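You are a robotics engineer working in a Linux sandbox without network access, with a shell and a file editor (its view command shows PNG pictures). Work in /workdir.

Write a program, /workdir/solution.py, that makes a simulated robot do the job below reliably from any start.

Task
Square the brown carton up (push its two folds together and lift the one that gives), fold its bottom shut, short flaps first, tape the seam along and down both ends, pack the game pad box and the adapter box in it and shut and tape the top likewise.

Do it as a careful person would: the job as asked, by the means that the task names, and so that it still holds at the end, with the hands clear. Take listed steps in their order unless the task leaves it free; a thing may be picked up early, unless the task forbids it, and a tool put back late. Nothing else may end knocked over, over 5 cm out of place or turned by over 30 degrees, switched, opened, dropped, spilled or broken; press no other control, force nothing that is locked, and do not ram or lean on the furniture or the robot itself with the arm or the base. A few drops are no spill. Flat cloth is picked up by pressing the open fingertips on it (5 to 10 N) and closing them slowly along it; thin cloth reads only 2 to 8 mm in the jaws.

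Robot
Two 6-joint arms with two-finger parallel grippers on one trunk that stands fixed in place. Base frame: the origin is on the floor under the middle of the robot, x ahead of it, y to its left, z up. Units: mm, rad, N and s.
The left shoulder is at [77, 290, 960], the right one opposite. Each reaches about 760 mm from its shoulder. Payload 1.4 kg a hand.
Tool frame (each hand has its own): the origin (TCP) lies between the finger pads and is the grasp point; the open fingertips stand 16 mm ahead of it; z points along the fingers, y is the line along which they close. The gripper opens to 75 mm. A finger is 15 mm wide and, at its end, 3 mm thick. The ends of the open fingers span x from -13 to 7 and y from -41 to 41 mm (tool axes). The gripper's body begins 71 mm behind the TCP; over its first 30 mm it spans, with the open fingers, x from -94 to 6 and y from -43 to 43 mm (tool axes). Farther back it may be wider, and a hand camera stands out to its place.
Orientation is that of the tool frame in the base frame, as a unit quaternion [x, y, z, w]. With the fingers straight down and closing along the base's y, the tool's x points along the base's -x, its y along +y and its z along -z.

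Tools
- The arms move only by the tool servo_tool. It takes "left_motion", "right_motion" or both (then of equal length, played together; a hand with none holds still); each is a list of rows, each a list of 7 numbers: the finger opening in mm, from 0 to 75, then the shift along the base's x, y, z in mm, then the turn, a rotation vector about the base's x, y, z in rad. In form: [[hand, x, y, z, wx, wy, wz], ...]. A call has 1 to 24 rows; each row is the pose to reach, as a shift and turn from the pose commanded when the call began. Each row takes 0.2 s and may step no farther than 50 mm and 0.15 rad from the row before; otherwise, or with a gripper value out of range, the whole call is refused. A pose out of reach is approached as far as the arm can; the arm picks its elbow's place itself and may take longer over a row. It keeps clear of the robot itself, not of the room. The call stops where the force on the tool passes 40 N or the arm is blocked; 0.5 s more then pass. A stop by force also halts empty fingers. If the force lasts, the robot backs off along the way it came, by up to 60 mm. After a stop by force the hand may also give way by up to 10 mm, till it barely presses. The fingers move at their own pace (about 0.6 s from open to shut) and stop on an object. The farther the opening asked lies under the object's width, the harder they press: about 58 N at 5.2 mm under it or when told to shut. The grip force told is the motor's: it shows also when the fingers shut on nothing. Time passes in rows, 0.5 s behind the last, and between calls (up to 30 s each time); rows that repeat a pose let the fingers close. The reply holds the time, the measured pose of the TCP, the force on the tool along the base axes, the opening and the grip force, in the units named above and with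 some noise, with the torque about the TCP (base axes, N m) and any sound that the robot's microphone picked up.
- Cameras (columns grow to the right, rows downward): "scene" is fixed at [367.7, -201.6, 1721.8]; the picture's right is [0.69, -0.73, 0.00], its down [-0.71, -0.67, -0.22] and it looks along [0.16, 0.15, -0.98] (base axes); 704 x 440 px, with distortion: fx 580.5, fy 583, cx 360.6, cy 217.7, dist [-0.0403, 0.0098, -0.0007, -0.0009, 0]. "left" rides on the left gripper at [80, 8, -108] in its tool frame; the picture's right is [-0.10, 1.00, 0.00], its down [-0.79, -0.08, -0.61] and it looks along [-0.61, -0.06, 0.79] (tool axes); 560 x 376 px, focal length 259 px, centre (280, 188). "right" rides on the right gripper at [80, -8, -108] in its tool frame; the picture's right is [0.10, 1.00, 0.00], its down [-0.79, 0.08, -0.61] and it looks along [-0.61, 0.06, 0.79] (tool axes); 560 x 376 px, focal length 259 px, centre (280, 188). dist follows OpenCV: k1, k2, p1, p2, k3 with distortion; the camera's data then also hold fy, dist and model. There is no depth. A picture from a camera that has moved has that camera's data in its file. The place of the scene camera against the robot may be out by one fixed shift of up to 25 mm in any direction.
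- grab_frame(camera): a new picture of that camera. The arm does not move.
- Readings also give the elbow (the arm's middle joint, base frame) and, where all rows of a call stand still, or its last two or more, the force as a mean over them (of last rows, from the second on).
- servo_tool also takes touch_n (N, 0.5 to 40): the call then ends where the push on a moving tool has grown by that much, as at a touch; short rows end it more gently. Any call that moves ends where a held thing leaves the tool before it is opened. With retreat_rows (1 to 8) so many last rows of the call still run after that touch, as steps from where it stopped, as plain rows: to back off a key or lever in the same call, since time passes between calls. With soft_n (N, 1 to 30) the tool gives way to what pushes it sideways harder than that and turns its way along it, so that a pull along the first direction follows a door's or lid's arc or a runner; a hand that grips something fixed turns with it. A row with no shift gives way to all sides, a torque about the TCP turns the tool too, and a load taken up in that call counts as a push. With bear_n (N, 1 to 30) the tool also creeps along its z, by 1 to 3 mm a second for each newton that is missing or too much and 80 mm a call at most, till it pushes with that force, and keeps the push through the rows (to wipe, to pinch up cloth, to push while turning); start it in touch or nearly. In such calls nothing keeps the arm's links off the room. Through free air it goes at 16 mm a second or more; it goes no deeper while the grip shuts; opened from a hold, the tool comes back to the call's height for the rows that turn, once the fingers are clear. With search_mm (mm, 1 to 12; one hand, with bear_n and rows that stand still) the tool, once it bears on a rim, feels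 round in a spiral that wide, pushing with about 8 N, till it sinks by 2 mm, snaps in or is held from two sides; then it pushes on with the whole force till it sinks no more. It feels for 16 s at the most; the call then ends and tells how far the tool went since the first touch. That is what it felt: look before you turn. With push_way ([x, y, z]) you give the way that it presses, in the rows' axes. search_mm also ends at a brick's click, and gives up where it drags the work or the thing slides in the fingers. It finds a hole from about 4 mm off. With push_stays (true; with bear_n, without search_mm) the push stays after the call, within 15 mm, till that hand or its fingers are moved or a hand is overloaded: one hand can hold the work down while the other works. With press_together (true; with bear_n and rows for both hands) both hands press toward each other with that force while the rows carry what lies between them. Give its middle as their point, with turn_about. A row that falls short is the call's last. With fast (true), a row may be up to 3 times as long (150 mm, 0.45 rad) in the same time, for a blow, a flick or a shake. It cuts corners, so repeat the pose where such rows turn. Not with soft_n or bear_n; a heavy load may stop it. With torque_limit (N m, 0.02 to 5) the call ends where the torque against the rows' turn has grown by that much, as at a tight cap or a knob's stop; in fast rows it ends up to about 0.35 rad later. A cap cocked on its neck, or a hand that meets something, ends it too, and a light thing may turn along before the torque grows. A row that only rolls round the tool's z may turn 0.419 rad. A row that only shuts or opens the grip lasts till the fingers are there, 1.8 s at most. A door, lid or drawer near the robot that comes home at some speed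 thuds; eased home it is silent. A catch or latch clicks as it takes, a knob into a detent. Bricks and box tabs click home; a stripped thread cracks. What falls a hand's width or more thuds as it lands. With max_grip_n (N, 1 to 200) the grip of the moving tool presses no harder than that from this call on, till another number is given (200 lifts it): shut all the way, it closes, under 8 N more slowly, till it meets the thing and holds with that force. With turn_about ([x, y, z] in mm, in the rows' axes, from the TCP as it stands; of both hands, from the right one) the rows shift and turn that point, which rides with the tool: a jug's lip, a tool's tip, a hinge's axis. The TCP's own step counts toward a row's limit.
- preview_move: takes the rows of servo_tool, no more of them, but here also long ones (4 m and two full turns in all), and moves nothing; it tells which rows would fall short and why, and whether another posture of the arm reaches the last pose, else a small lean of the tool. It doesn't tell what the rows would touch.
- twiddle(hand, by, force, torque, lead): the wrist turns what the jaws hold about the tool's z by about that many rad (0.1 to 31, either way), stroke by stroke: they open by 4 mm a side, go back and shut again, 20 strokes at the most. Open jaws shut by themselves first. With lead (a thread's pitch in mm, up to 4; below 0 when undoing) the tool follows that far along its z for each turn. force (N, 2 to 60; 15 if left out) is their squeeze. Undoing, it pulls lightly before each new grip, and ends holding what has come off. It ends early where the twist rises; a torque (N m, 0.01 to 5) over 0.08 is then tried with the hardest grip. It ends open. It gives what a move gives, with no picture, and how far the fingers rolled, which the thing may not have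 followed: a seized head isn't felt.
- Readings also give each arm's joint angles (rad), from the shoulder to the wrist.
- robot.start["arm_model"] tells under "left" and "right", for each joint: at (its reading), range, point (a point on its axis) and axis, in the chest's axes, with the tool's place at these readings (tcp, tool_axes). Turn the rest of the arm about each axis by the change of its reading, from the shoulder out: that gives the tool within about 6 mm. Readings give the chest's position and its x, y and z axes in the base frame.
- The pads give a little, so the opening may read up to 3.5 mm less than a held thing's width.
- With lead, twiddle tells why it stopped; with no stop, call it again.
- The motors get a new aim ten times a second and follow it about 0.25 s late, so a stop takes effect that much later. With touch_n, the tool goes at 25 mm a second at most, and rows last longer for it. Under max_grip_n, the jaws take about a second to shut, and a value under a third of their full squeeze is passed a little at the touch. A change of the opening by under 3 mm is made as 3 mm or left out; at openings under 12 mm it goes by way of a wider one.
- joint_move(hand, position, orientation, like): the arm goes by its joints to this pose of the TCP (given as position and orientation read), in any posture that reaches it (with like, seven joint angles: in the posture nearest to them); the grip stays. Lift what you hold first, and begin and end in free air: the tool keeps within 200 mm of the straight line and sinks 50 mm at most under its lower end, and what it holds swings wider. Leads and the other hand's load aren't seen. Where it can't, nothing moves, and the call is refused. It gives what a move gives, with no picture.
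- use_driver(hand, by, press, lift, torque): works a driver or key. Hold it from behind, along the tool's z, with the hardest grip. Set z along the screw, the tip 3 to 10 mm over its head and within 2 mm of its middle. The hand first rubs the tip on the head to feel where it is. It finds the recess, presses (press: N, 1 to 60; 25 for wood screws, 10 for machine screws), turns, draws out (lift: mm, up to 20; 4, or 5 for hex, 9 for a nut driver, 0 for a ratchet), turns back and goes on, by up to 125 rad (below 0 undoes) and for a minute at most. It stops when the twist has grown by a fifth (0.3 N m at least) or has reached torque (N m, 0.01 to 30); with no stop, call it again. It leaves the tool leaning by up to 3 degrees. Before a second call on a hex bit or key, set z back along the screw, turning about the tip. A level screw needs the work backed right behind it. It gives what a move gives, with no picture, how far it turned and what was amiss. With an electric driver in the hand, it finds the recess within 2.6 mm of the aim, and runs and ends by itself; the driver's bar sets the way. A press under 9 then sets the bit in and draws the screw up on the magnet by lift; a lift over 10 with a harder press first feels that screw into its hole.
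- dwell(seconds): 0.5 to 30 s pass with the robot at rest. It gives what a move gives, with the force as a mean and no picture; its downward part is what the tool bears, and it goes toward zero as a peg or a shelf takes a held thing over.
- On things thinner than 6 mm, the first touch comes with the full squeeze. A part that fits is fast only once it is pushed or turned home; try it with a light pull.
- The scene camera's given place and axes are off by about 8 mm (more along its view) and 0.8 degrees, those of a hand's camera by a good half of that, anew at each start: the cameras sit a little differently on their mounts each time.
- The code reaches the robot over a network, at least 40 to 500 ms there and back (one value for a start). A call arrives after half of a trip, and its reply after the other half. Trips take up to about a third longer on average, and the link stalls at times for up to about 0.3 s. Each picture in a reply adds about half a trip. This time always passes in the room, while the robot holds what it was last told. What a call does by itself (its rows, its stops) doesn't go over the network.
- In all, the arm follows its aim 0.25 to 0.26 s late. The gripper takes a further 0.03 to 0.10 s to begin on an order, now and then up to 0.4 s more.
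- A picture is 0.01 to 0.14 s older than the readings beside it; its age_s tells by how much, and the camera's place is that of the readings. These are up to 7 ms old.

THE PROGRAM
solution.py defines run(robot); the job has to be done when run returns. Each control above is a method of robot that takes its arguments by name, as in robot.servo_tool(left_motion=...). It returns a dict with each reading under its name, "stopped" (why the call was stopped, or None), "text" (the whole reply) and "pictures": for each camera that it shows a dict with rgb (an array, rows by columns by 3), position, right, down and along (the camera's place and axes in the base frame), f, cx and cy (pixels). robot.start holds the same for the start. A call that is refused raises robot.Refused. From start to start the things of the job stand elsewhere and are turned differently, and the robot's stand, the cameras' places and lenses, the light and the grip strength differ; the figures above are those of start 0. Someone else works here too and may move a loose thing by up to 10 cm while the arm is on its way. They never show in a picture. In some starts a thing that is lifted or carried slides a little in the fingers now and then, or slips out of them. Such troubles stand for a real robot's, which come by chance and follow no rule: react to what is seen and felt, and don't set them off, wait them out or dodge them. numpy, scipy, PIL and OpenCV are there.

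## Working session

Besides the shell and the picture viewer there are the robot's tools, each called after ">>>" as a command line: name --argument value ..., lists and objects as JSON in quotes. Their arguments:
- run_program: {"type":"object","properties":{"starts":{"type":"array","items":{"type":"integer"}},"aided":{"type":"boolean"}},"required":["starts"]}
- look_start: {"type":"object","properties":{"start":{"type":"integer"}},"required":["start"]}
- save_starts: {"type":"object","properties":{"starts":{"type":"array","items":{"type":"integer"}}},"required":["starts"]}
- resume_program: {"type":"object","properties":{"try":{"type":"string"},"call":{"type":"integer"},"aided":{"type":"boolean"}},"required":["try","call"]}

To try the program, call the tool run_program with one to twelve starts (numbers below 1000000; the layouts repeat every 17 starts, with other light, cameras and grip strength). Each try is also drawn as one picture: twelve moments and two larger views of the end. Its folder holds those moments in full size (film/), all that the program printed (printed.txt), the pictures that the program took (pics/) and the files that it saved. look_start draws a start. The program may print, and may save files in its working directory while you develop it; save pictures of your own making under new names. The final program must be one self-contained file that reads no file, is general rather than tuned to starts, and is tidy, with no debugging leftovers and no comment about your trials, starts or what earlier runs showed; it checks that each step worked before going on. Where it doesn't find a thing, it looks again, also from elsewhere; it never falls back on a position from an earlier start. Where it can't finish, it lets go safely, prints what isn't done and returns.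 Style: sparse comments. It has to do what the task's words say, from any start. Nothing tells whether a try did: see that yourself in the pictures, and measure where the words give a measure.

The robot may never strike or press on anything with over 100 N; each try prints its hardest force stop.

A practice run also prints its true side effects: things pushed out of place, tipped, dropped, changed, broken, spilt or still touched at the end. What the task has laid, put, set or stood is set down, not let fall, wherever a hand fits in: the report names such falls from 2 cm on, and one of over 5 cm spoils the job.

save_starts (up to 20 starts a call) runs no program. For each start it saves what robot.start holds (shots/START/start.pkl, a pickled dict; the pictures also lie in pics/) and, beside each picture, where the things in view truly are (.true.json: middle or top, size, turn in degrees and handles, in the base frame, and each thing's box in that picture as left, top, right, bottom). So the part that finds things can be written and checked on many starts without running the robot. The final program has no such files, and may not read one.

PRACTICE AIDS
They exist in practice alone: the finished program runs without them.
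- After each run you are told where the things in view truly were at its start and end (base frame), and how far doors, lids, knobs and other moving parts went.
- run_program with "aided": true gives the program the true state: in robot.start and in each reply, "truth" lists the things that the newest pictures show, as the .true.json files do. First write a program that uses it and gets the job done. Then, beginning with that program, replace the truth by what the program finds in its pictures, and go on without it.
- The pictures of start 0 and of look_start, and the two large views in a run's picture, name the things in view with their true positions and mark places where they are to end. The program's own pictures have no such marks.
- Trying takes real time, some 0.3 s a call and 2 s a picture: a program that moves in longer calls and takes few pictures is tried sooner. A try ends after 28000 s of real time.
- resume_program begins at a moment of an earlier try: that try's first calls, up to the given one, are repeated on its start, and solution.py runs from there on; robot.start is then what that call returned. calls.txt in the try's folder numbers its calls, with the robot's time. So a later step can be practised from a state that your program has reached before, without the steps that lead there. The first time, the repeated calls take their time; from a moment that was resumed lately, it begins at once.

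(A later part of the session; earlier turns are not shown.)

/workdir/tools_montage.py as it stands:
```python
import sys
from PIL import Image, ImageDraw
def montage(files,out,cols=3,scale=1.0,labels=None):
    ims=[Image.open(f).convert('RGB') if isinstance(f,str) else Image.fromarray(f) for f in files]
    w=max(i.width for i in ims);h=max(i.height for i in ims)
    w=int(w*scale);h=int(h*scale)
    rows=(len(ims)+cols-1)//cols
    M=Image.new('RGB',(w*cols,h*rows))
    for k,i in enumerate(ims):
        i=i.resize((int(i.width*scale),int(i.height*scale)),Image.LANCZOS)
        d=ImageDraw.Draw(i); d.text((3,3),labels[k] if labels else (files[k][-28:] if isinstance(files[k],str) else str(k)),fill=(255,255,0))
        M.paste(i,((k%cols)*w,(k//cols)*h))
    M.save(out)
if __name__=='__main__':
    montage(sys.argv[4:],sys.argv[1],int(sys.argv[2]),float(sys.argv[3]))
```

View /workdir/tmp/a.png

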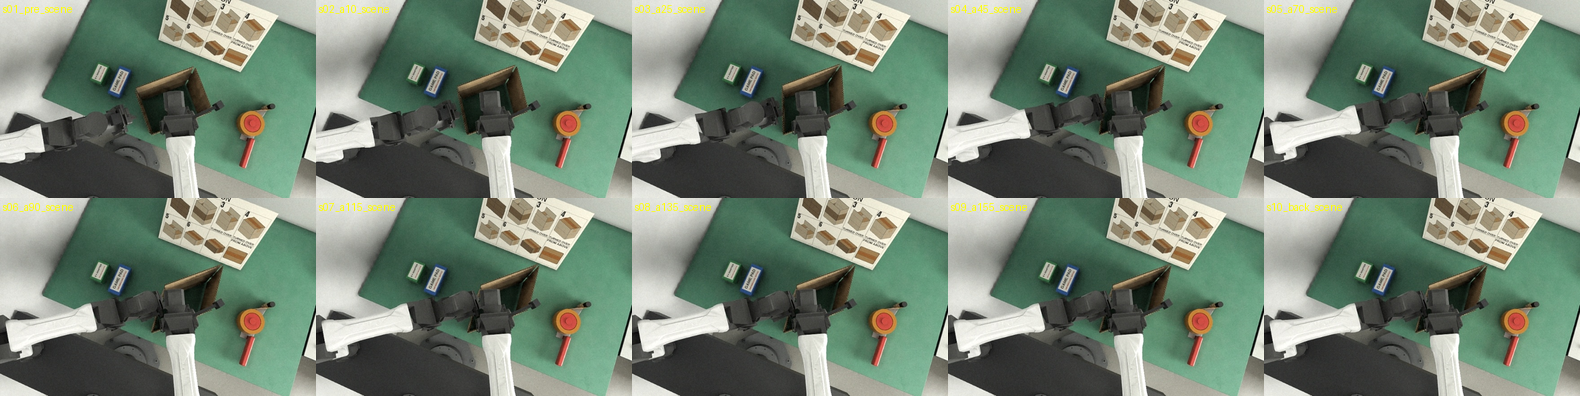

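```bash
cd /workdir && ls . src tmp runs && cat src/core.py src/dbg.py src/gun0.py
```

```text
.:
__pycache__
dry.py
mk.sh
pics
runs
shots
show.py
solution.py
src
start0
tmp
tools_montage.py

runs:
002_start1
003_start15
004_start15
005_start15
006_start15
007_start15
008_start15
009_start15
010_start15
011_start15
012_start15
013_start15
014_start15
015_start15
016_start15
017_start15
018_start15
019_start15
020_start15
021_start15
022_start15

src:
core.py
dbg.py
e1.py
e2.py
e3.py
e4.py
e5.py
e6.py
e7.py
e8.py
gun0.py
vis0.py

tmp:
a.png
dry
log.txt
m1.png
m2.png
search1.py
t1.py
import math

import cv2
import numpy as np
from scipy.optimize import least_squares
from scipy.spatial.transform import Rotation

HANDS = ("left", "right")
SIDE = {"left": 1.0, "right": -1.0}
X, Y, Z = np.eye(3)
rad = math.radians


class Failed(Exception):
    pass


# ---------------------------------------------------------------- geometry

def vec(*a):
    return np.array(a, float)


def unit(v):
    v = np.asarray(v, float)
    return v / np.linalg.norm(v)


def rot(v):
    return cv2.Rodrigues(np.asarray(v, float))[0]


def rotvec(R):
    return Rotation.from_matrix(R).as_rotvec()


def pose(p=(0, 0, 0), R=np.eye(3)):
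    T = np.eye(4)
    T[:3, :3], T[:3, 3] = R, p
    return T


def inv(T):
    return pose(-T[:3, :3].T @ T[:3, 3], T[:3, :3].T)


def at(T, p):
    return np.asarray(p, float) @ T[:3, :3].T + T[:3, 3]


def shifted(T, d):
    return pose(T[:3, 3] + d, T[:3, :3])


def turned(T, w, about):
    R = rot(w)
    return pose(R @ (T[:3, 3] - about) + about, R @ T[:3, :3])


def aim(z, x):
    """Tool axes with the fingers along z and the camera's side toward x."""
    z = unit(z)
    x = unit(np.asarray(x, float) - z * np.dot(x, z))
    return np.c_[x, np.cross(z, x), z]


def blend(A, B, t):
    w = rotvec(B[:3, :3] @ A[:3, :3].T)
    return pose(A[:3, 3] + t * (B[:3, 3] - A[:3, 3]), rot(w * t) @ A[:3, :3])


def gap(A, B):
    return np.linalg.norm(A[:3, 3] - B[:3, 3]), np.linalg.norm(rotvec(A[:3, :3] @ B[:3, :3].T))


def wrap(a, period=2 * math.pi):
    return (a + period / 2) % period - period / 2


# ---------------------------------------------------------------- arm model

UPPER, FORE, FORE_BEND, WRIST, TOOL = 264.0, 252.3, 0.2401, 74.0, vec(43.8, 0, 166.4)
LOW = vec(-2.583, -1.536, 0.035, -1.536, 0.035, -2.059)
HIGH = vec(3.019, 2.059, 3.054, 1.536, 3.107, 2.059)


def joints_for(hand, T):
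    """Joint angles and the room left to the nearest limit (negative: out of reach)."""
    s, R = SIDE[hand], T[:3, :3]
    w = T[:3, 3] - R @ TOOL - vec(60, 300 * s, 960)
    yaw = math.atan2(w[1], w[0])
    out, side = vec(math.cos(yaw), math.sin(yaw), 0), vec(-math.sin(yaw), math.cos(yaw), 0)
    pitch = math.atan2(R[:, 2] @ out, R[2, 2]) % (2 * math.pi)
    swing = math.asin(np.clip(R[:, 2] @ side, -1, 1))
    r, h = w @ out - 20 - WRIST * math.sin(pitch), w[2] - WRIST * math.cos(pitch)
    c = (r * r + h * h - UPPER ** 2 - FORE ** 2) / (2 * UPPER * FORE)
    bend = math.acos(np.clip(c, -1, 1))
    q2 = math.atan2(r, h) - math.atan2(FORE * math.sin(bend), UPPER + FORE * math.cos(bend))
    q3 = bend + FORE_BEND
    x0 = out * math.cos(pitch) - Z * math.sin(pitch)
    roll = math.atan2(np.cross(x0, R[:, 0]) @ R[:, 2], x0 @ R[:, 0])
    q = vec(-s * yaw, q2, q3, pitch - q2 - q3, math.pi / 2 + s * swing, -s * roll)
    return q, min((q - LOW).min(), (HIGH - q).min(), (0.97 - c) * 2)


def links_for(hand, q):
    """Shoulder, elbow, wrist and wrist centre, and the tool's pose."""
    s = SIDE[hand]
    yaw = -s * q[0]
    out, side = vec(math.cos(yaw), math.sin(yaw), 0), vec(-math.sin(yaw), math.cos(yaw), 0)
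    pts = [vec(60, 300 * s, 960) + 20 * out]
    pitch = q[1] + q[2] + q[3]
    for length, a in ((UPPER, q[1]), (FORE, q[1] + q[2] - FORE_BEND), (WRIST, pitch)):
        pts.append(pts[-1] + length * (out * math.sin(a) + Z * math.cos(a)))
    swing = s * (q[4] - math.pi / 2)
    z = (out * math.sin(pitch) + Z * math.cos(pitch)) * math.cos(swing) + side * math.sin(swing)
    R = aim(z, rot(-s * q[5] * z) @ (out * math.cos(pitch) - Z * math.sin(pitch)))
    return np.array(pts), pose(pts[-1] + R @ TOOL, R)


# ---------------------------------------------------------------- motion

class Arms:
    def __init__(self, robot):
        self.robot = robot
        self.now, self.force, self.width, self.q = {}, {}, {}, {}
        self.read(robot.start)
        self.cmd = dict(self.now)
        self.grip = {h: 75.0 for h in HANDS}

    def read(self, reply):
        self.reply = reply
        for h in HANDS:
            if h + "_position" in reply:
                self.now[h] = pose(reply[h + "_position"], Rotation.from_quat(reply[h + "_orientation"]).as_matrix())
                self.force[h] = np.array(reply.get(h + "_mean force", reply[h + "_contact_force"]), float)
                self.width[h] = reply[h + "_grip_width"]
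                self.q[h] = np.delete(reply[h + "_joint angles"], 2)
        return reply

    def play(self, tracks, grip=None, **options):
        """Runs through lists of poses, one a row. Returns why it stopped, if it did."""
        self.grip.update(grip or {})
        n = max(len(t) for t in tracks.values())
        tracks = {h: list(t) + [t[-1]] * (n - len(t)) for h, t in tracks.items()}
        for i in range(0, n, 24):
            rows = {}
            for h, track in tracks.items():
                A = self.cmd[h]
                rows[h + "_motion"] = [
                    [float(self.grip[h]), *map(float, T[:3, 3] - A[:3, 3]), *map(float, rotvec(T[:3, :3] @ A[:3, :3].T))]
                    for T in track[i:i + 24]]
            reply = self.read(self.robot.servo_tool(**rows, **options))
            stopped = reply["stopped"] or ("out of reach" if "out of reach" in reply["text"] else None)
            for h, track in tracks.items():
                self.cmd[h] = self.now[h] if stopped else track[i:i + 24][-1]
            if stopped:
                return stopped
        return None

    def go(self, step=30.0, turn=0.11, rest=0, grip=None, options=None, **ways):
        """Moves each hand straight through its poses; the hands keep in step."""
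        ways = {h: [self.cmd[h]] + (list(w) if isinstance(w, list) else [w]) for h, w in ways.items()}
        legs = max(len(w) for w in ways.values())
        ways = {h: w + [w[-1]] * (legs - len(w)) for h, w in ways.items()}
        tracks = {h: [] for h in ways}
        for k in range(1, legs):
            gaps = [gap(w[k - 1], w[k]) for w in ways.values()]
            n = max(1, math.ceil(max(max(d / step, a / turn) for d, a in gaps)))
            for h, w in ways.items():
                tracks[h] += [blend(w[k - 1], w[k], (i + 1) / n) for i in range(n)]
        return self.play({h: t + [t[-1]] * rest for h, t in tracks.items()}, grip, **(options or {}))

    def fingers(self, rest=3, options=None, **widths):
        return self.play({h: [self.cmd[h]] * rest for h in widths}, widths, **(options or {}))

    def swing(self, grip=None, **goals):
        """Moves through free air along straight lines in joint space."""
        ends = {h: (joints_for(h, self.cmd[h])[0], joints_for(h, T)[0]) for h, T in goals.items()}
        ways = {h: [links_for(h, a + (b - a) * t)[1] for t in np.linspace(0, 1, 41)] for h, (a, b) in ends.items()}
        worst = max(max(d / 42, a / 0.12) for w in ways.values() for d, a in map(gap, w, w[1:]))
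        n = max(1, math.ceil(worst * 40))
        tracks = {h: [links_for(h, a + (b - a) * (i + 1) / n)[1] for i in range(n)] for h, (a, b) in ends.items()}
        return self.play(tracks, grip)


def jacobian(hand, q):
    T = links_for(hand, q)[1]
    J = np.zeros((6, 6))
    for i in range(6):
        U = links_for(hand, q + 1e-4 * np.eye(6)[i])[1]
        J[:, i] = np.r_[(U[:3, 3] - T[:3, 3]) / 1000, rotvec(U[:3, :3] @ T[:3, :3].T)] / 1e-4
    return J


STIFF = vec(80, 80, 80, 10, 10, 10)


def loaded(hand, T, *loads):
    """The command under which the soft arm rests at T while it exerts these forces at these points of the tool."""
    q = joints_for(hand, T)[0]
    wrench = sum(np.r_[f, np.cross(T[:3, :3] @ np.asarray(p, float) / 1000, f)] for f, p in loads)
    return links_for(hand, q + jacobian(hand, q).T @ wrench / STIFF)[1]

# ---- development only
import os, json, pickle
_LOG=open('log.txt','a')
def log(*a):
    with np.printoptions(precision=1,suppress=True,linewidth=200):
        print(*a,file=_LOG,flush=True)
def st(A,tag='',hands=HANDS):
    for h in hands:
        d=A.now[h][:3,3]-A.cmd[h][:3,3]; w=np.degrees(rotvec(A.now[h][:3,:3]@A.cmd[h][:3,:3].T))
        log(f"{tag} t={A.reply.get('time')} {h[0]}",A.now[h][:3,3],'err',d,np.round(w).astype(int),'F',A.force[h],'w',A.width[h],(A.reply.get('stopped') or '')[:70],*[f'{k}={v}' for k,v in A.reply.items() if 'sound' in k or 'hear' in k])
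TRUTH={}
_N=[0]
def snap(A,tag,cams=('scene',),names=None):
    allseen={}
    for c in cams:
        r=A.robot.grab_frame(camera=c)
        _N[0]+=1
        cv2.imwrite(f's{_N[0]:02d}_{tag}_{c}.jpg',r['pictures'][c]['rgb'][:,:,::-1] if c=='scene' else r['pictures'][c]['rgb'][::-1,::-1,::-1])
        seen={t['name']:t for t in r.get('truth',[])}
        TRUTH.update(seen)
        allseen.update(seen)
    sh=lambda n:n.replace('brown carton ','').replace(' flap','').replace('bottom','B').replace('top','T').replace(' ','').replace('front','f').replace('back','b').replace('left','l').replace('right','r').replace('wall','W')
    log('  ',tag,' '.join(sh(n)+'=%g'%t['now'] for n,t in sorted(allseen.items()) if 'now' in t and abs(t['now'])>1.5 and not (n.endswith('back wall') and any(k.endswith(('left wall','right wall')) for k in allseen))),
        *[f"{sh(n)[-7:]}{[round(v) for v in t.get('centre',t.get('top'))]} y{t.get('yaw')} t{t.get('tilt')}" for n,t in allseen.items() if n in (names or ('brown carton',))])
    return r
def reach(h,Ts,tag=''):
    m=[joints_for(h,T)[1] for T in Ts]
    if min(m)<0.03: log('REACH',tag,h,np.round(m,2).tolist())
REC=[]
_play=Arms.play
def _rec_play(self,*a,**k):
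    r=_play(self,*a,**k)
    REC.append(dict(grip=dict(self.grip),cmd=dict(self.cmd),now=dict(self.now),q=dict(self.q),reply={k:v for k,v in self.reply.items() if k not in('pictures','truth')}))
    pickle.dump(REC,open('rec.pkl','wb'))
    extra=[l for l in self.reply['text'].split('\n') if l and not l.startswith(('stops so far','time','left_','right_','chest','left joints','right joints','stopped'))]
    if extra: log('   TEXT',extra)
    return r
Arms.play=_rec_play
def resume(A,run):
    import glob
    rec=pickle.load(open(glob.glob('/workdir/runs/%03d_*/**/rec.pkl'%run,recursive=True)[0],'rb'))
    rec=[r for r in rec if r['reply']['time']<=A.robot.start['time']+1e-6]; r=rec[-1]
    A.cmd=dict(r['cmd']); A.now={**r['now'],**A.now}; A.read(r['reply']); A.grip=dict(r.get('grip',{h:(0 if A.width[h]<50 else 75) for h in HANDS})); REC.extend(rec)

def tip(p,R,y=0.0,z=16.0):
    return pose(np.asarray(p,float)-R@vec(-3,y,z),R)
def lean(b):
    return aim((0,math.sin(rad(b)),-math.cos(rad(b))),-X)
ROLLER=vec(141.5,-50.5,0)
def hold(gam,flip,u=-58):   # tool in gun frame
    g=rad(gam); return pose((u,-18,-6),aim((math.cos(g),0,-math.sin(g)),flip*vec(-math.sin(g),0,-math.cos(g))))
def lying(x,y,yaw): return pose((x,y,769),rot(Z*rad(yaw)))
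def working(p,psi,al):
    t=vec(math.cos(rad(psi)),math.sin(rad(psi)),0); al=rad(al)
    u=-math.cos(al)*Z-math.sin(al)*t; v=-t*math.cos(al)+math.sin(al)*Z
    R=np.c_[u,v,np.cross(u,v)]
    return pose(p-R@ROLLER,R)
def look(eye,target,h='left',floor=775):
    k=SIDE[h]; Rc=np.c_[(-0.10*k,1.0,0),(-0.79,-0.08*k,-0.61),(-0.61,-0.06*k,0.79)]
    u_,_,vt=np.linalg.svd(Rc); Rc=u_@vt
    a=unit(np.asarray(target,float)-eye); best=None
    for sp in range(0,360,15):
      for off in (0,0.2,0.35):
        d=rot(a*rad(sp))@unit(np.cross(a,vec(.1,.2,1))); r=np.cross(d,a)
        R=rot(off*r)@np.c_[r,d,a]@Rc.T; T=pose(eye-R@vec(80,8*k,-108),R)
        m=min(joints_for(h,T)[1],0.3,(at(T,vec(0,0,16))[2]-floor)/100,(at(T,vec(-44,0,-110))[2]-floor-45)/100)+off*0.05
        if best is None or m>best[0]: best=(m,T)
    if best[0]<0.03: log('LOOK',best[0])
    return best[1]
G=('red tape gun',)
```

```bash
cd /workdir && cat src/e4.py src/e7.py src/e8.py && cat dry.py show.py mk.sh
```

```text
def run(robot):
    A=Arms(robot)
    PT=vec(-3,0,16)
    L=lambda y,z,b=-28: tip((440,y,z),lean(b))
    Rr=lambda y,z,b=-8: tip((440,y,z),lean(b))
    tips=lambda: [at(A.now[h],PT) for h in HANDS]
    A.swing(left=L(45,860),right=Rr(-375,860),grip={'left':0,'right':0})
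    A.go(left=L(42,755),right=Rr(-375,755),rest=1)
    A.go(left=L(42,724),right=Rr(-375,724),step=5,rest=2)
    zl,zr=[t[2] for t in tips()]
    A.go(left=L(42,zl-3),right=Rr(-375,zr+0),step=5,rest=2)
    A.go(left=L(20,zl-3),right=Rr(-350,zr+0),step=3,rest=2)
    yl,yr=[t[1] for t in tips()]; log(zl,zr,*tips())
    def at_(th,f):
        c,s=math.cos(rad(th)),math.sin(rad(th))
        sh=np.interp(th,[30,90],[0,-130])
        Tl=L(yl+sh+np.interp(th,[30,60,115],[0,-5,5]),zl+np.interp(th,[30,50],[1,14]),np.interp(th,[50,115],[-28,-55]))
        r=np.interp(th,[30,90],[163,152])
        Tr=Rr(yr+sh+163-r*c-3*s,zr+r*s-5*max(c,0)+np.interp(th,[90,170],[0,6]),np.interp(th,[40,115],[-8,-40]))
        d=unit(vec(0,220+160*c,-160*s))
        if th>115: return None,loaded('right',Tr,(vec(0,1.5,-f),PT))
        return loaded('left',Tl,(vec(0,-f*d[1],-4*(th<35)),PT)),loaded('right',Tr,(f*d,PT))
    def arc(ths,fs=None,tag=None):
        fs=fs or [np.interp(t,[8,15,30,60],[22,16,7,4]) for t in ths]
        w=[at_(t,f) for t,f in zip(ths,fs)]
        if ths[0]>115: A.go(right=[b for a,b in w],step=10,rest=2)
        else: A.go(left=[a for a,b in w],right=[b for a,b in w],step=10,rest=2)
        if tag: log(ths[-1],*tips(),A.force['left'],A.force['right'],A.reply['stopped']); snap(A,f'{tag}{ths[-1]}')
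    arc([2,2,8,15],[6,10,22,18])
    arc([22,30,45,60,75,90],None,'th')
    arc([100,115],None,'th')
    arc([116],[8],'th')
    A.go(left=[shifted(A.now['left'],vec(0,60,30)),L(200,950)])
    snap(A,'alone')
    arc([125,135],[7,6],'th')
    arc([145,155],[5,5],'th')
    arc([165],[5],'th')
    arc([150,135,120,105,90,75],[1,1,1,0,0,0],'back')
    A.go(right=shifted(A.cmd['right'],vec(0,-60,80)));snap(A,'free')
    robot.dwell(seconds=20); snap(A,'wait')
def flapgrip(crease,head,h,side=-1,out=54,tw=15):
    d=vec(math.cos(rad(head)),math.sin(rad(head)),0)
    z=d*math.cos(rad(h))-Z*math.sin(rad(h))
    return pose(crease-out*z,aim(z,np.cross(Z,d)*side)@rot(Y*rad(tw)))
def run(robot):
    A=Arms(robot); resume(A,14)
    c0=vec(446.5,-186,823)
    T=flapgrip(c0+vec(-51,0,81.5),0,10); reach('right',[T,T@pose((0,0,-50))])
    A.swing(right=shifted(T@pose((0,0,-50)),vec(0,0,90)),grip={'right':60}); A.go(right=[T@pose((0,0,-50)),shifted(T,vec(0,0,-5))],step=12,rest=2); st(A,'at',['right'])
    A.go(right=T,step=3,rest=4,grip={'right':0}); st(A,'grip',['right']); snap(A,'grip')
    def W(phi,lift,c,head,h=None):
        f=rad(phi); z=740+131*math.sin(f)+83*math.cos(f)+lift
        C=pose((*c,z),rot(Z*rad(head))@rot(Y*f))
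        T=flapgrip(at(C,vec(-51,0,81.5)),head,h or phi+3); reach('right',[T],str(phi))
        return loaded('right',T,(Z*1.0,vec(0,0,60)))
    c1=vec(430,-130)
    A.go(right=[W(phi,20,c0[:2]+(c1-c0[:2])*phi/70,45*phi/70) for phi in range(10,71,10)],step=12,turn=0.07,rest=2); snap(A,'70')
    A.go(right=[W(83,12,c1,45)],step=12,turn=0.05,rest=2); st(A,'83',['right']); snap(A,'83')
    A.go(right=W(83,-2,c1,45),step=5,rest=2); st(A,'down',['right']); snap(A,'down')
    A.fingers(right=50); snap(A,'open')
    A.go(right=shifted(A.cmd['right'],vec(10,10,0)),step=5); A.go(right=flapgrip(vec(*c1,1020)+vec(68,68,0),45,60),step=10); snap(A,'free',('scene','right'))
def tipat(p,R,pt=vec(2,0,16)): return pose(p-R@pt,R)
def run(robot):
    A=Arms(robot); resume(A,20)
    C=pose((427,-126,918),rot(Z*rad(134)))
    e={'left':C[:3,0],'right':-C[:3,0]}
    def S(h,a,off=0,r=58,f=0):
        o=e[h]; a_=rad(a); along=Z*math.cos(a_)-o*math.sin(a_); n=o*math.cos(a_)+Z*math.sin(a_)
        p=C[:3,3]+110*o+along*r+n*(3+off); pitch=rad(np.interp(a,[0,90,135],[35,55,62]))
        lat=0 if h=='left' else 0.55
        z=-o*math.cos(pitch)-Z*math.sin(pitch)+lat*unit(vec(1,1,0))
        T=tipat(p,aim(z,o)); reach(h,[T],str(a))
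        return loaded(h,T,(-n*f,vec(2,0,16)))
    def rep(tag):
        h='left'
        d=at(A.now[h],vec(2,0,16))-C[:3,3]-110*e[h]
        er=at(A.now[h],vec(2,0,16))-at(A.cmd[h],vec(2,0,16))
        log(tag,'ang %.0f r %.0f'%(math.degrees(math.atan2(-d@e[h],d[2])),math.hypot(d@e[h],d[2])),'err',vec(er@e[h],er[2]),'F',vec(A.force[h]@e[h],A.force[h][2]),A.reply['stopped'] or ''); snap(A,tag)
    side=C[:3,1]
    T=pose(C[:3,3]+side*81.5+Z*52-C[:3,0]*50,aim(-Z,-C[:3,0]*1)@rot(Y*rad(-15)))
    if T[:3,2]@C[:3,0]>0: T=pose(T[:3,3],aim(-Z,-C[:3,0]*1)@rot(Y*rad(15)))
    log(T[:3,2])
    U=pose(T[:3,3]+Z*60,rot(C[:3,0]*rad(20)*np.sign(np.cross(C[:3,0],-Z)@-side))@T[:3,:3])
    A.go(right=U,grip={'right':50}); A.go(right=T,step=10,rest=1); A.fingers(right=0); st(A,'hold',['right'])
    A.swing(grip={'left':0},left=shifted(S('left',0,30),Z*40))
    A.go(left=S('left',0,20),rest=2); rep('pre')
    last=0
    for a,f in ((10,0),(25,1),(45,2),(70,3),(90,3),(115,3),(135,3),(155,3)):
        A.go(left=[S('left',t,0,f=f) for t in np.linspace(last,a,4)[1:]],step=5,rest=2); rep('a%d'%a); last=a
    A.go(left=[S('left',t) for t in (130,110,90,70,50,30)],step=8,rest=2); rep('back')
"""Dry run of solution.py on a perfect mock robot: shows reach problems. usage: dry.py [run [call]]"""
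import sys,os,glob,pickle,numpy as np
from scipy.spatial.transform import Rotation as Ro
os.makedirs('/workdir/tmp/dry',exist_ok=True); os.chdir('/workdir/tmp/dry'); open('log.txt','w'); sys.path.insert(0,'/workdir')
import solution as S
class Mock:
    class Refused(Exception): pass
    def __init__(s):
        s.start=pickle.load(open('/workdir/shots/15/start.pkl','rb')); s.pics=s.start['pictures']; s.n=0
        s.T={h:S.pose(s.start[h+'_position'],Ro.from_quat(s.start[h+'_orientation']).as_matrix()) for h in S.HANDS}; s.w={h:75 for h in S.HANDS}; s.t=0
        if len(sys.argv)>1:
            d=glob.glob('/workdir/runs/%03d_*'%int(sys.argv[1]))[0]; L=open(d+'/calls.txt').read().split('\n')[:-1]
            s.t=float(L[int(sys.argv[2])-1 if len(sys.argv)>2 else -1].split()[1])+0.06
            r=[r for r in pickle.load(open(d+'/rec.pkl','rb')) if r['reply']['time']<=s.t][-1]; s.T=dict(r['cmd']); s.start=s.reply()
    def reply(s):
        r=dict(time=round(s.t,1),stopped=None,text='',pictures=s.pics,truth=[])
        for h in S.HANDS:
            r.update({h+'_position':s.T[h][:3,3],h+'_orientation':Ro.from_matrix(s.T[h][:3,:3]).as_quat(),h+'_contact_force':[0,0,0],h+'_torque':[0,0,0],h+'_grip_width':s.w[h],h+'_joint angles':np.insert(S.joints_for(h,s.T[h])[0],2,0)})
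        return r
    def servo_tool(s,**k):
        s.n+=1
        for h in S.HANDS:
            rows=k.get(h+'_motion')
            if rows is None: continue
            Ts=[S.pose(s.T[h][:3,3]+r[1:4],S.rot(r[4:])@s.T[h][:3,:3]) for r in rows]
            m=[S.joints_for(h,T)[1] for T in Ts]; i=int(np.argmin(m))
            g=[S.gap(a,b) for a,b in zip([s.T[h]]+Ts,Ts)]
            if max(a for a,b in g)>50 or max(b for a,b in g)>.15: print('call',s.n,h,'STEP',np.max(g,0))
            if m[i]<0.08:
                f=sys._getframe(); names=[]
                while f:
                    if f.f_code.co_filename.endswith('solution.py'): names.append('%s:%d'%(f.f_code.co_name,f.f_lineno))
                    f=f.f_back
                print('call',s.n,h,'margin %.2f row %d/%d'%(m[i],i+1,len(m)),Ts[i][:3,3].round(),S.joints_for(h,Ts[i])[0].round(2),names[-2:])
            s.T[h]=Ts[-1]; s.w[h]=rows[-1][0]
        s.t+=0.5+0.2*len(k.get('left_motion') or k['right_motion']); return s.reply()
    def grab_frame(s,**k): return s.reply()
    def dwell(s,seconds): s.t+=seconds; return s.reply()
m=Mock(); S.run(m); print('dry run done: %d calls, t=%.0f'%(m.n,m.t))
import sys,glob,os
from tools_montage import montage
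d=sorted(glob.glob('runs/*'),key=lambda s:int(s.split('/')[1].split('_')[0]))[-1] if len(sys.argv)<2 or sys.argv[1]=='-' else glob.glob('runs/%03d_*'%int(sys.argv[1]))[0]
cols=int(sys.argv[2]) if len(sys.argv)>2 else 4
sc=float(sys.argv[3]) if len(sys.argv)>3 else 0.6
pat=sys.argv[4:] or ['']
fs=sorted(f for f in glob.glob(d+'/**/s[0-9]*.jpg',recursive=True) if any(p in os.path.basename(f) for p in pat))
print(d,len(fs))
if fs: montage(fs,'tmp/a.png',cols,sc,[os.path.basename(f)[:-4] for f in fs])
for f in glob.glob(d+'/**/log.txt',recursive=True):
    if not os.environ.get('Q'): print(open(f).read())
#!/bin/bash
# usage: mk.sh parts... -> solution.py
cd /workdir; cat "$@" > solution.py; python3 -m py_compile solution.py
```

```bash
cd /workdir && python3 show.py 22 4 0.55 && ls runs/022_start15 runs/022_start15/* | head -60 && cat shots/15/pics/000_scene.true.json | python3 -c "
import json,sys
for t in json.load(sys.stdin): print(t)"
```

```text
runs/022_start15 10
[ 0.2 -0.2 -1. ]
hold t=72.6 r [ 402.2 -220.   969.3] err [-0.9 -1.4 -0.7] [0 0 0] F [-0.4 -0.4  0. ] w 2.7 
pre ang -21 r 65 err [0.4 2.8] F [-0.2  1.7] 
   pre lW=88.9 rW=88.9 ncarton[365, -183, 871] y-47.0 t90
a10 ang 5 r 57 err [ 1.7 -0.7] F [ 3.8 -1.4] 
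   a10 lW=81.8 rW=81.8 ncarton[365, -183, 871] y-47.0 t90
a25 ang 22 r 57 err [ 3.4 -2.2] F [ 4.7 -1.5] 
   a25 lB=2.7 lW=70.7 rW=70.7 ncarton[365, -183, 871] y-47.0 t90
a45 ang 44 r 51 err [ 4.9 -3.1] F [ 3.5 -0.7] 
   a45 lB=2.8 lW=61 rW=60.9 ncarton[365, -183, 871] y-47.0 t90
a70 ang 71 r 48 err [2.1 6.5] F [5.4 0.8] 
   a70 lB=4.6 lW=53.4 rW=53.4 ncarton[365, -184, 871] y-47.0 t90
   TEXT ['left hand out of reach, approached as far as the arm can: row 1 (row 1: the arm would meet the other arm; short by 4.0 mm and 0.017 rad)']
a90 ang 71 r 48 err [0. 0.] F [3.7 0.9] 
   a90 lB=4.6 lW=53.4 rW=53.4 ncarton[365, -184, 871] y-47.0 t90
   TEXT ['left hand out of reach, approached as far as the arm can: row 1 (row 1: the arm would meet the other arm; short by 5.0 mm and 0.017 rad)']
a115 ang 71 r 48 err [0. 0.] F [2.5 0.3] 
   a115 lB=4.6 lW=53.4 rW=53.4 ncarton[365, -184, 871] y-47.0 t90
   TEXT ['left hand out of reach, approached as far as the arm can: row 1 (row 1: the arm would meet the other arm; short by 5.0 mm and 0.017 rad)']
a135 ang 71 r 48 err [0. 0.] F [2.9 0.7] 
   a135 lB=4.6 lW=53.4 rW=53.4 ncarton[365, -184, 871] y-47.0 t90
   TEXT ['left hand out of reach, approached as far as the arm can: row 1 (row 1: the arm would meet the other arm; short by 5.0 mm and 0.017 rad)']
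a155 ang 71 r 48 err [0. 0.] F [2.6 0.8] 
   a155 lB=4.6 lW=53.4 rW=53.4 ncarton[365, -184, 871] y-47.0 t90
   TEXT ['left hand out of reach, approached as far as the arm can: row 1 (row 1: the arm would meet the other arm; short by 7.0 mm and 0.017 rad)']
back ang 71 r 48 err [0. 0.] F [3.  0.9] 
   back lB=4.6 lW=53.4 rW=53.4 ncarton[365, -184, 871] y-47.0 t90

runs/022_start15/calls.txt
runs/022_start15/film.png
runs/022_start15/log.txt
runs/022_start15/printed.txt
runs/022_start15/rec.pkl
runs/022_start15/s01_pre_scene.jpg
runs/022_start15/s02_a10_scene.jpg
runs/022_start15/s03_a25_scene.jpg
runs/022_start15/s04_a45_scene.jpg
runs/022_start15/s05_a70_scene.jpg
runs/022_start15/s06_a90_scene.jpg
runs/022_start15/s07_a115_scene.jpg
runs/022_start15/s08_a135_scene.jpg
runs/022_start15/s09_a155_scene.jpg
runs/022_start15/s10_back_scene.jpg
runs/022_start15/solution.py

runs/022_start15:
calls.txt
film
film.png
log.txt
pics
printed.txt
rec.pkl
s01_pre_scene.jpg
s02_a10_scene.jpg
s03_a25_scene.jpg
s04_a45_scene.jpg
s05_a70_scene.jpg
s06_a90_scene.jpg
s07_a115_scene.jpg
s08_a135_scene.jpg
s09_a155_scene.jpg
s10_back_scene.jpg
solution.py

runs/022_start15/film:
00_67s.png
01_73s.png
02_77s.png
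03_79s.png
04_82s.png
05_84s.png
06_87s.png
07_88s.png
08_89s.png
09_90s.png
10_91s.png
11_91s.png

runs/022_start15/pics:
056_right.json
056_right.png
063_scene.json
063_scene.png
065_scene.json
065_scene.png
067_scene.json
067_scene.png
time_s
things
```

View /workdir/tmp/a.png

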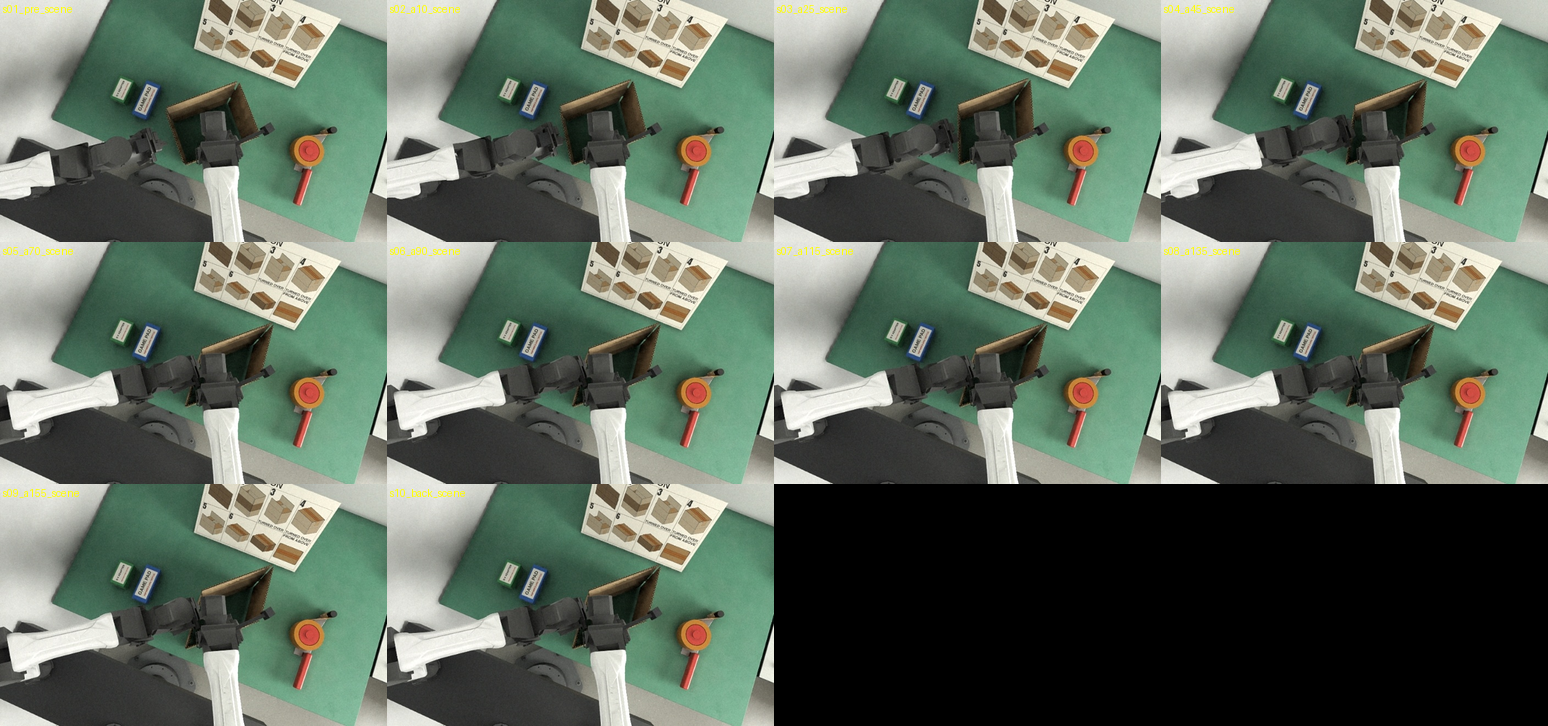

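View /workdir/start0/pics/000_scene.png

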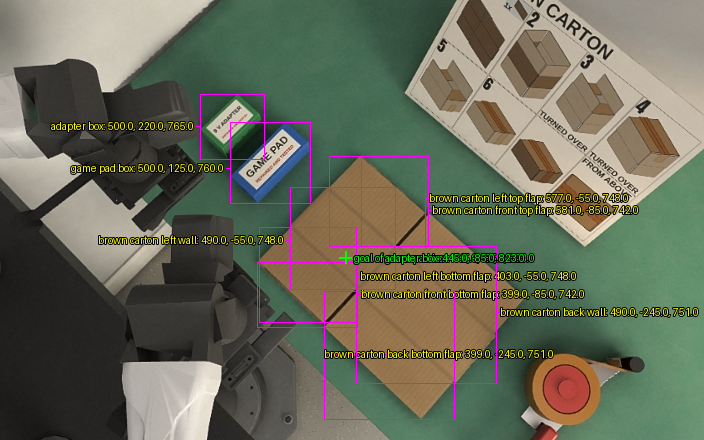

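```bash
cd /workdir
cat tmp/search1.py; cat src/vis0.py; python3 - <<'E'
import json,glob
for s in range(17):
    d={}
    for f in glob.glob(f'shots/{s}/pics/*.true.json'):
        for t in json.load(open(f))['things']: d[t['name']]=t
    g=lambda n:(lambda t:(tuple(round(v) for v in t.get('centre',t.get('top'))[:2]),round(t.get('yaw',0))) if t else None)(d.get(n))
    if s==0: print(list(d)); print(d['brown carton'],d['game pad box'])
    print(s,g('brown carton'),g('game pad box'),g('adapter box'),g('red tape gun'),[g(n) for n in d if 'leaf' in n or 'sheet' in n or 'card' in n and 'carton' not in n])
E
```

```text
import sys; sys.path.insert(0,'src')
from core import *
def gunpose(roller,t,al,gam,flip,ug=-63):
    u=-math.cos(al)*Z-math.sin(al)*t; v=-t*math.cos(al)+math.sin(al)*Z; w=vec(-t[1],t[0],0)
    return pose(roller-(141.5-ug)*u+32.5*v,aim(u*math.cos(gam)-w*math.sin(gam),flip*(-u*math.sin(gam)-w*math.cos(gam))))
def path(c,t,top):
    return [(c+t*s+Z*(top+z),rad(a)) for s,z,a in [(-125,-45,20),(125,-50,50),(130,-50,28),(-125,10,25),(0,12,40),(125,10,50)]]
def score(h,x,y,t,gam,flip):
    m=9
    for top in (920,842):
        for r,a in path(vec(x,y,0),t,top):
            m=min(m,joints_for(h,gunpose(r,t,a,rad(gam),flip))[1])
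            if m<-0.05: return m
    return m
if __name__=='__main__':
 for h in HANDS:
  for flip in (1,-1):
   for gam in (15,30,45,60,75,90,105):
    out=[]
    for psi in range(-180,180,15):
        t=vec(math.cos(rad(psi)),math.sin(rad(psi)),0)
        res=sorted([(round(float(score(h,x,y,t,gam,flip)),2),x,y) for x in (330,380,430,480,530) for y in range(-200,201,50)],reverse=True)
        n=sum(r[0]>0.1 for r in res)
        if res[0][0]>0.03: out.append(f'{psi}:{res[0]}n{n}')
    if out: print(h,flip,gam,' '.join(out))
import numpy as np, cv2
def project(cam,P):
    d=np.asarray(P,float)-cam['position']
    x,y=d@cam['right']/(d@cam['along']),d@cam['down']/(d@cam['along'])
    if 'dist' in cam:
        k1,k2,p1,p2,k3=cam['dist']; r2=x*x+y*y; s=1+r2*(k1+r2*(k2+r2*k3))
        x,y=x*s+2*p1*x*y+p2*(r2+2*x*x),y*s+p1*(r2+2*y*y)+2*p2*x*y
    return np.stack([cam['f']*x+cam['cx'],cam.get('fy',cam['f'])*y+cam['cy']],-1)
['brown carton', 'game pad box', 'brown carton inside', 'adapter box', 'brown carton left bottom flap', 'brown carton front bottom flap', 'brown carton back bottom flap', 'brown carton left wall', 'brown carton back wall', 'brown carton left top flap', 'brown carton front top flap']
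{'name': 'brown carton', 'centre': [490.0, -85.0, 742.0], 'size': [220.0, 101.0, 4.0], 'yaw': -90.0, 'tilt': 0, 'foot_top_z': [740.0, 743.0], 'box': [126, 166, 239, 213]} {'name': 'game pad box', 'centre': [500.0, 125.0, 760.0], 'size': [56.0, 135.0, 40.0], 'yaw': -90.0, 'tilt': 0, 'foot_top_z': [740.0, 780.0], 'box': [265, 153, 309, 233]}
0 ((490, -85), -90) ((500, 125), -90) ((500, 220), -90) None []
1 None ((502, 101), -109) ((533, 203), -94) None []
2 ((281, -117), -57) ((389, 94), -101) ((331, 220), -74) ((332, -498), 5) [((708, -180), -73)]
3 ((425, -120), -74) ((461, 101), -97) ((456, 256), -78) ((442, -482), 13) []
4 None ((502, 145), -100) ((480, 257), -70) None []
5 ((394, -104), -111) ((360, 179), -94) ((364, 284), -97) ((388, -487), 17) []
6 None ((450, 125), -90) ((450, 220), -90) None []
7 ((472, -162), -74) ((472, 99), -86) ((536, 241), -113) None []
8 None ((450, 175), -90) ((449, 257), -82) None []
9 ((410, -25), -99) ((435, 152), -93) ((466, 243), -80) None []
10 ((428, -19), -100) ((473, 203), -90) ((413, 302), -92) None []
11 ((440, -67), -92) ((469, 110), -77) ((440, 219), -79) ((436, -518), -21) []
12 ((410, -13), -101) ((417, 156), -94) ((393, 307), -97) ((383, -457), 15) []
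13 ((447, -14), -74) ((410, 184), -104) ((473, 278), -94) None []
14 ((440, -85), -90) ((450, 125), -90) ((450, 220), -90) None []
15 ((440, -85), -90) ((450, 125), -90) ((450, 220), -90) ((460, -494), 0) []
16 ((440, -85), -90) ((450, 125), -90) ((450, 220), -90) None []
```

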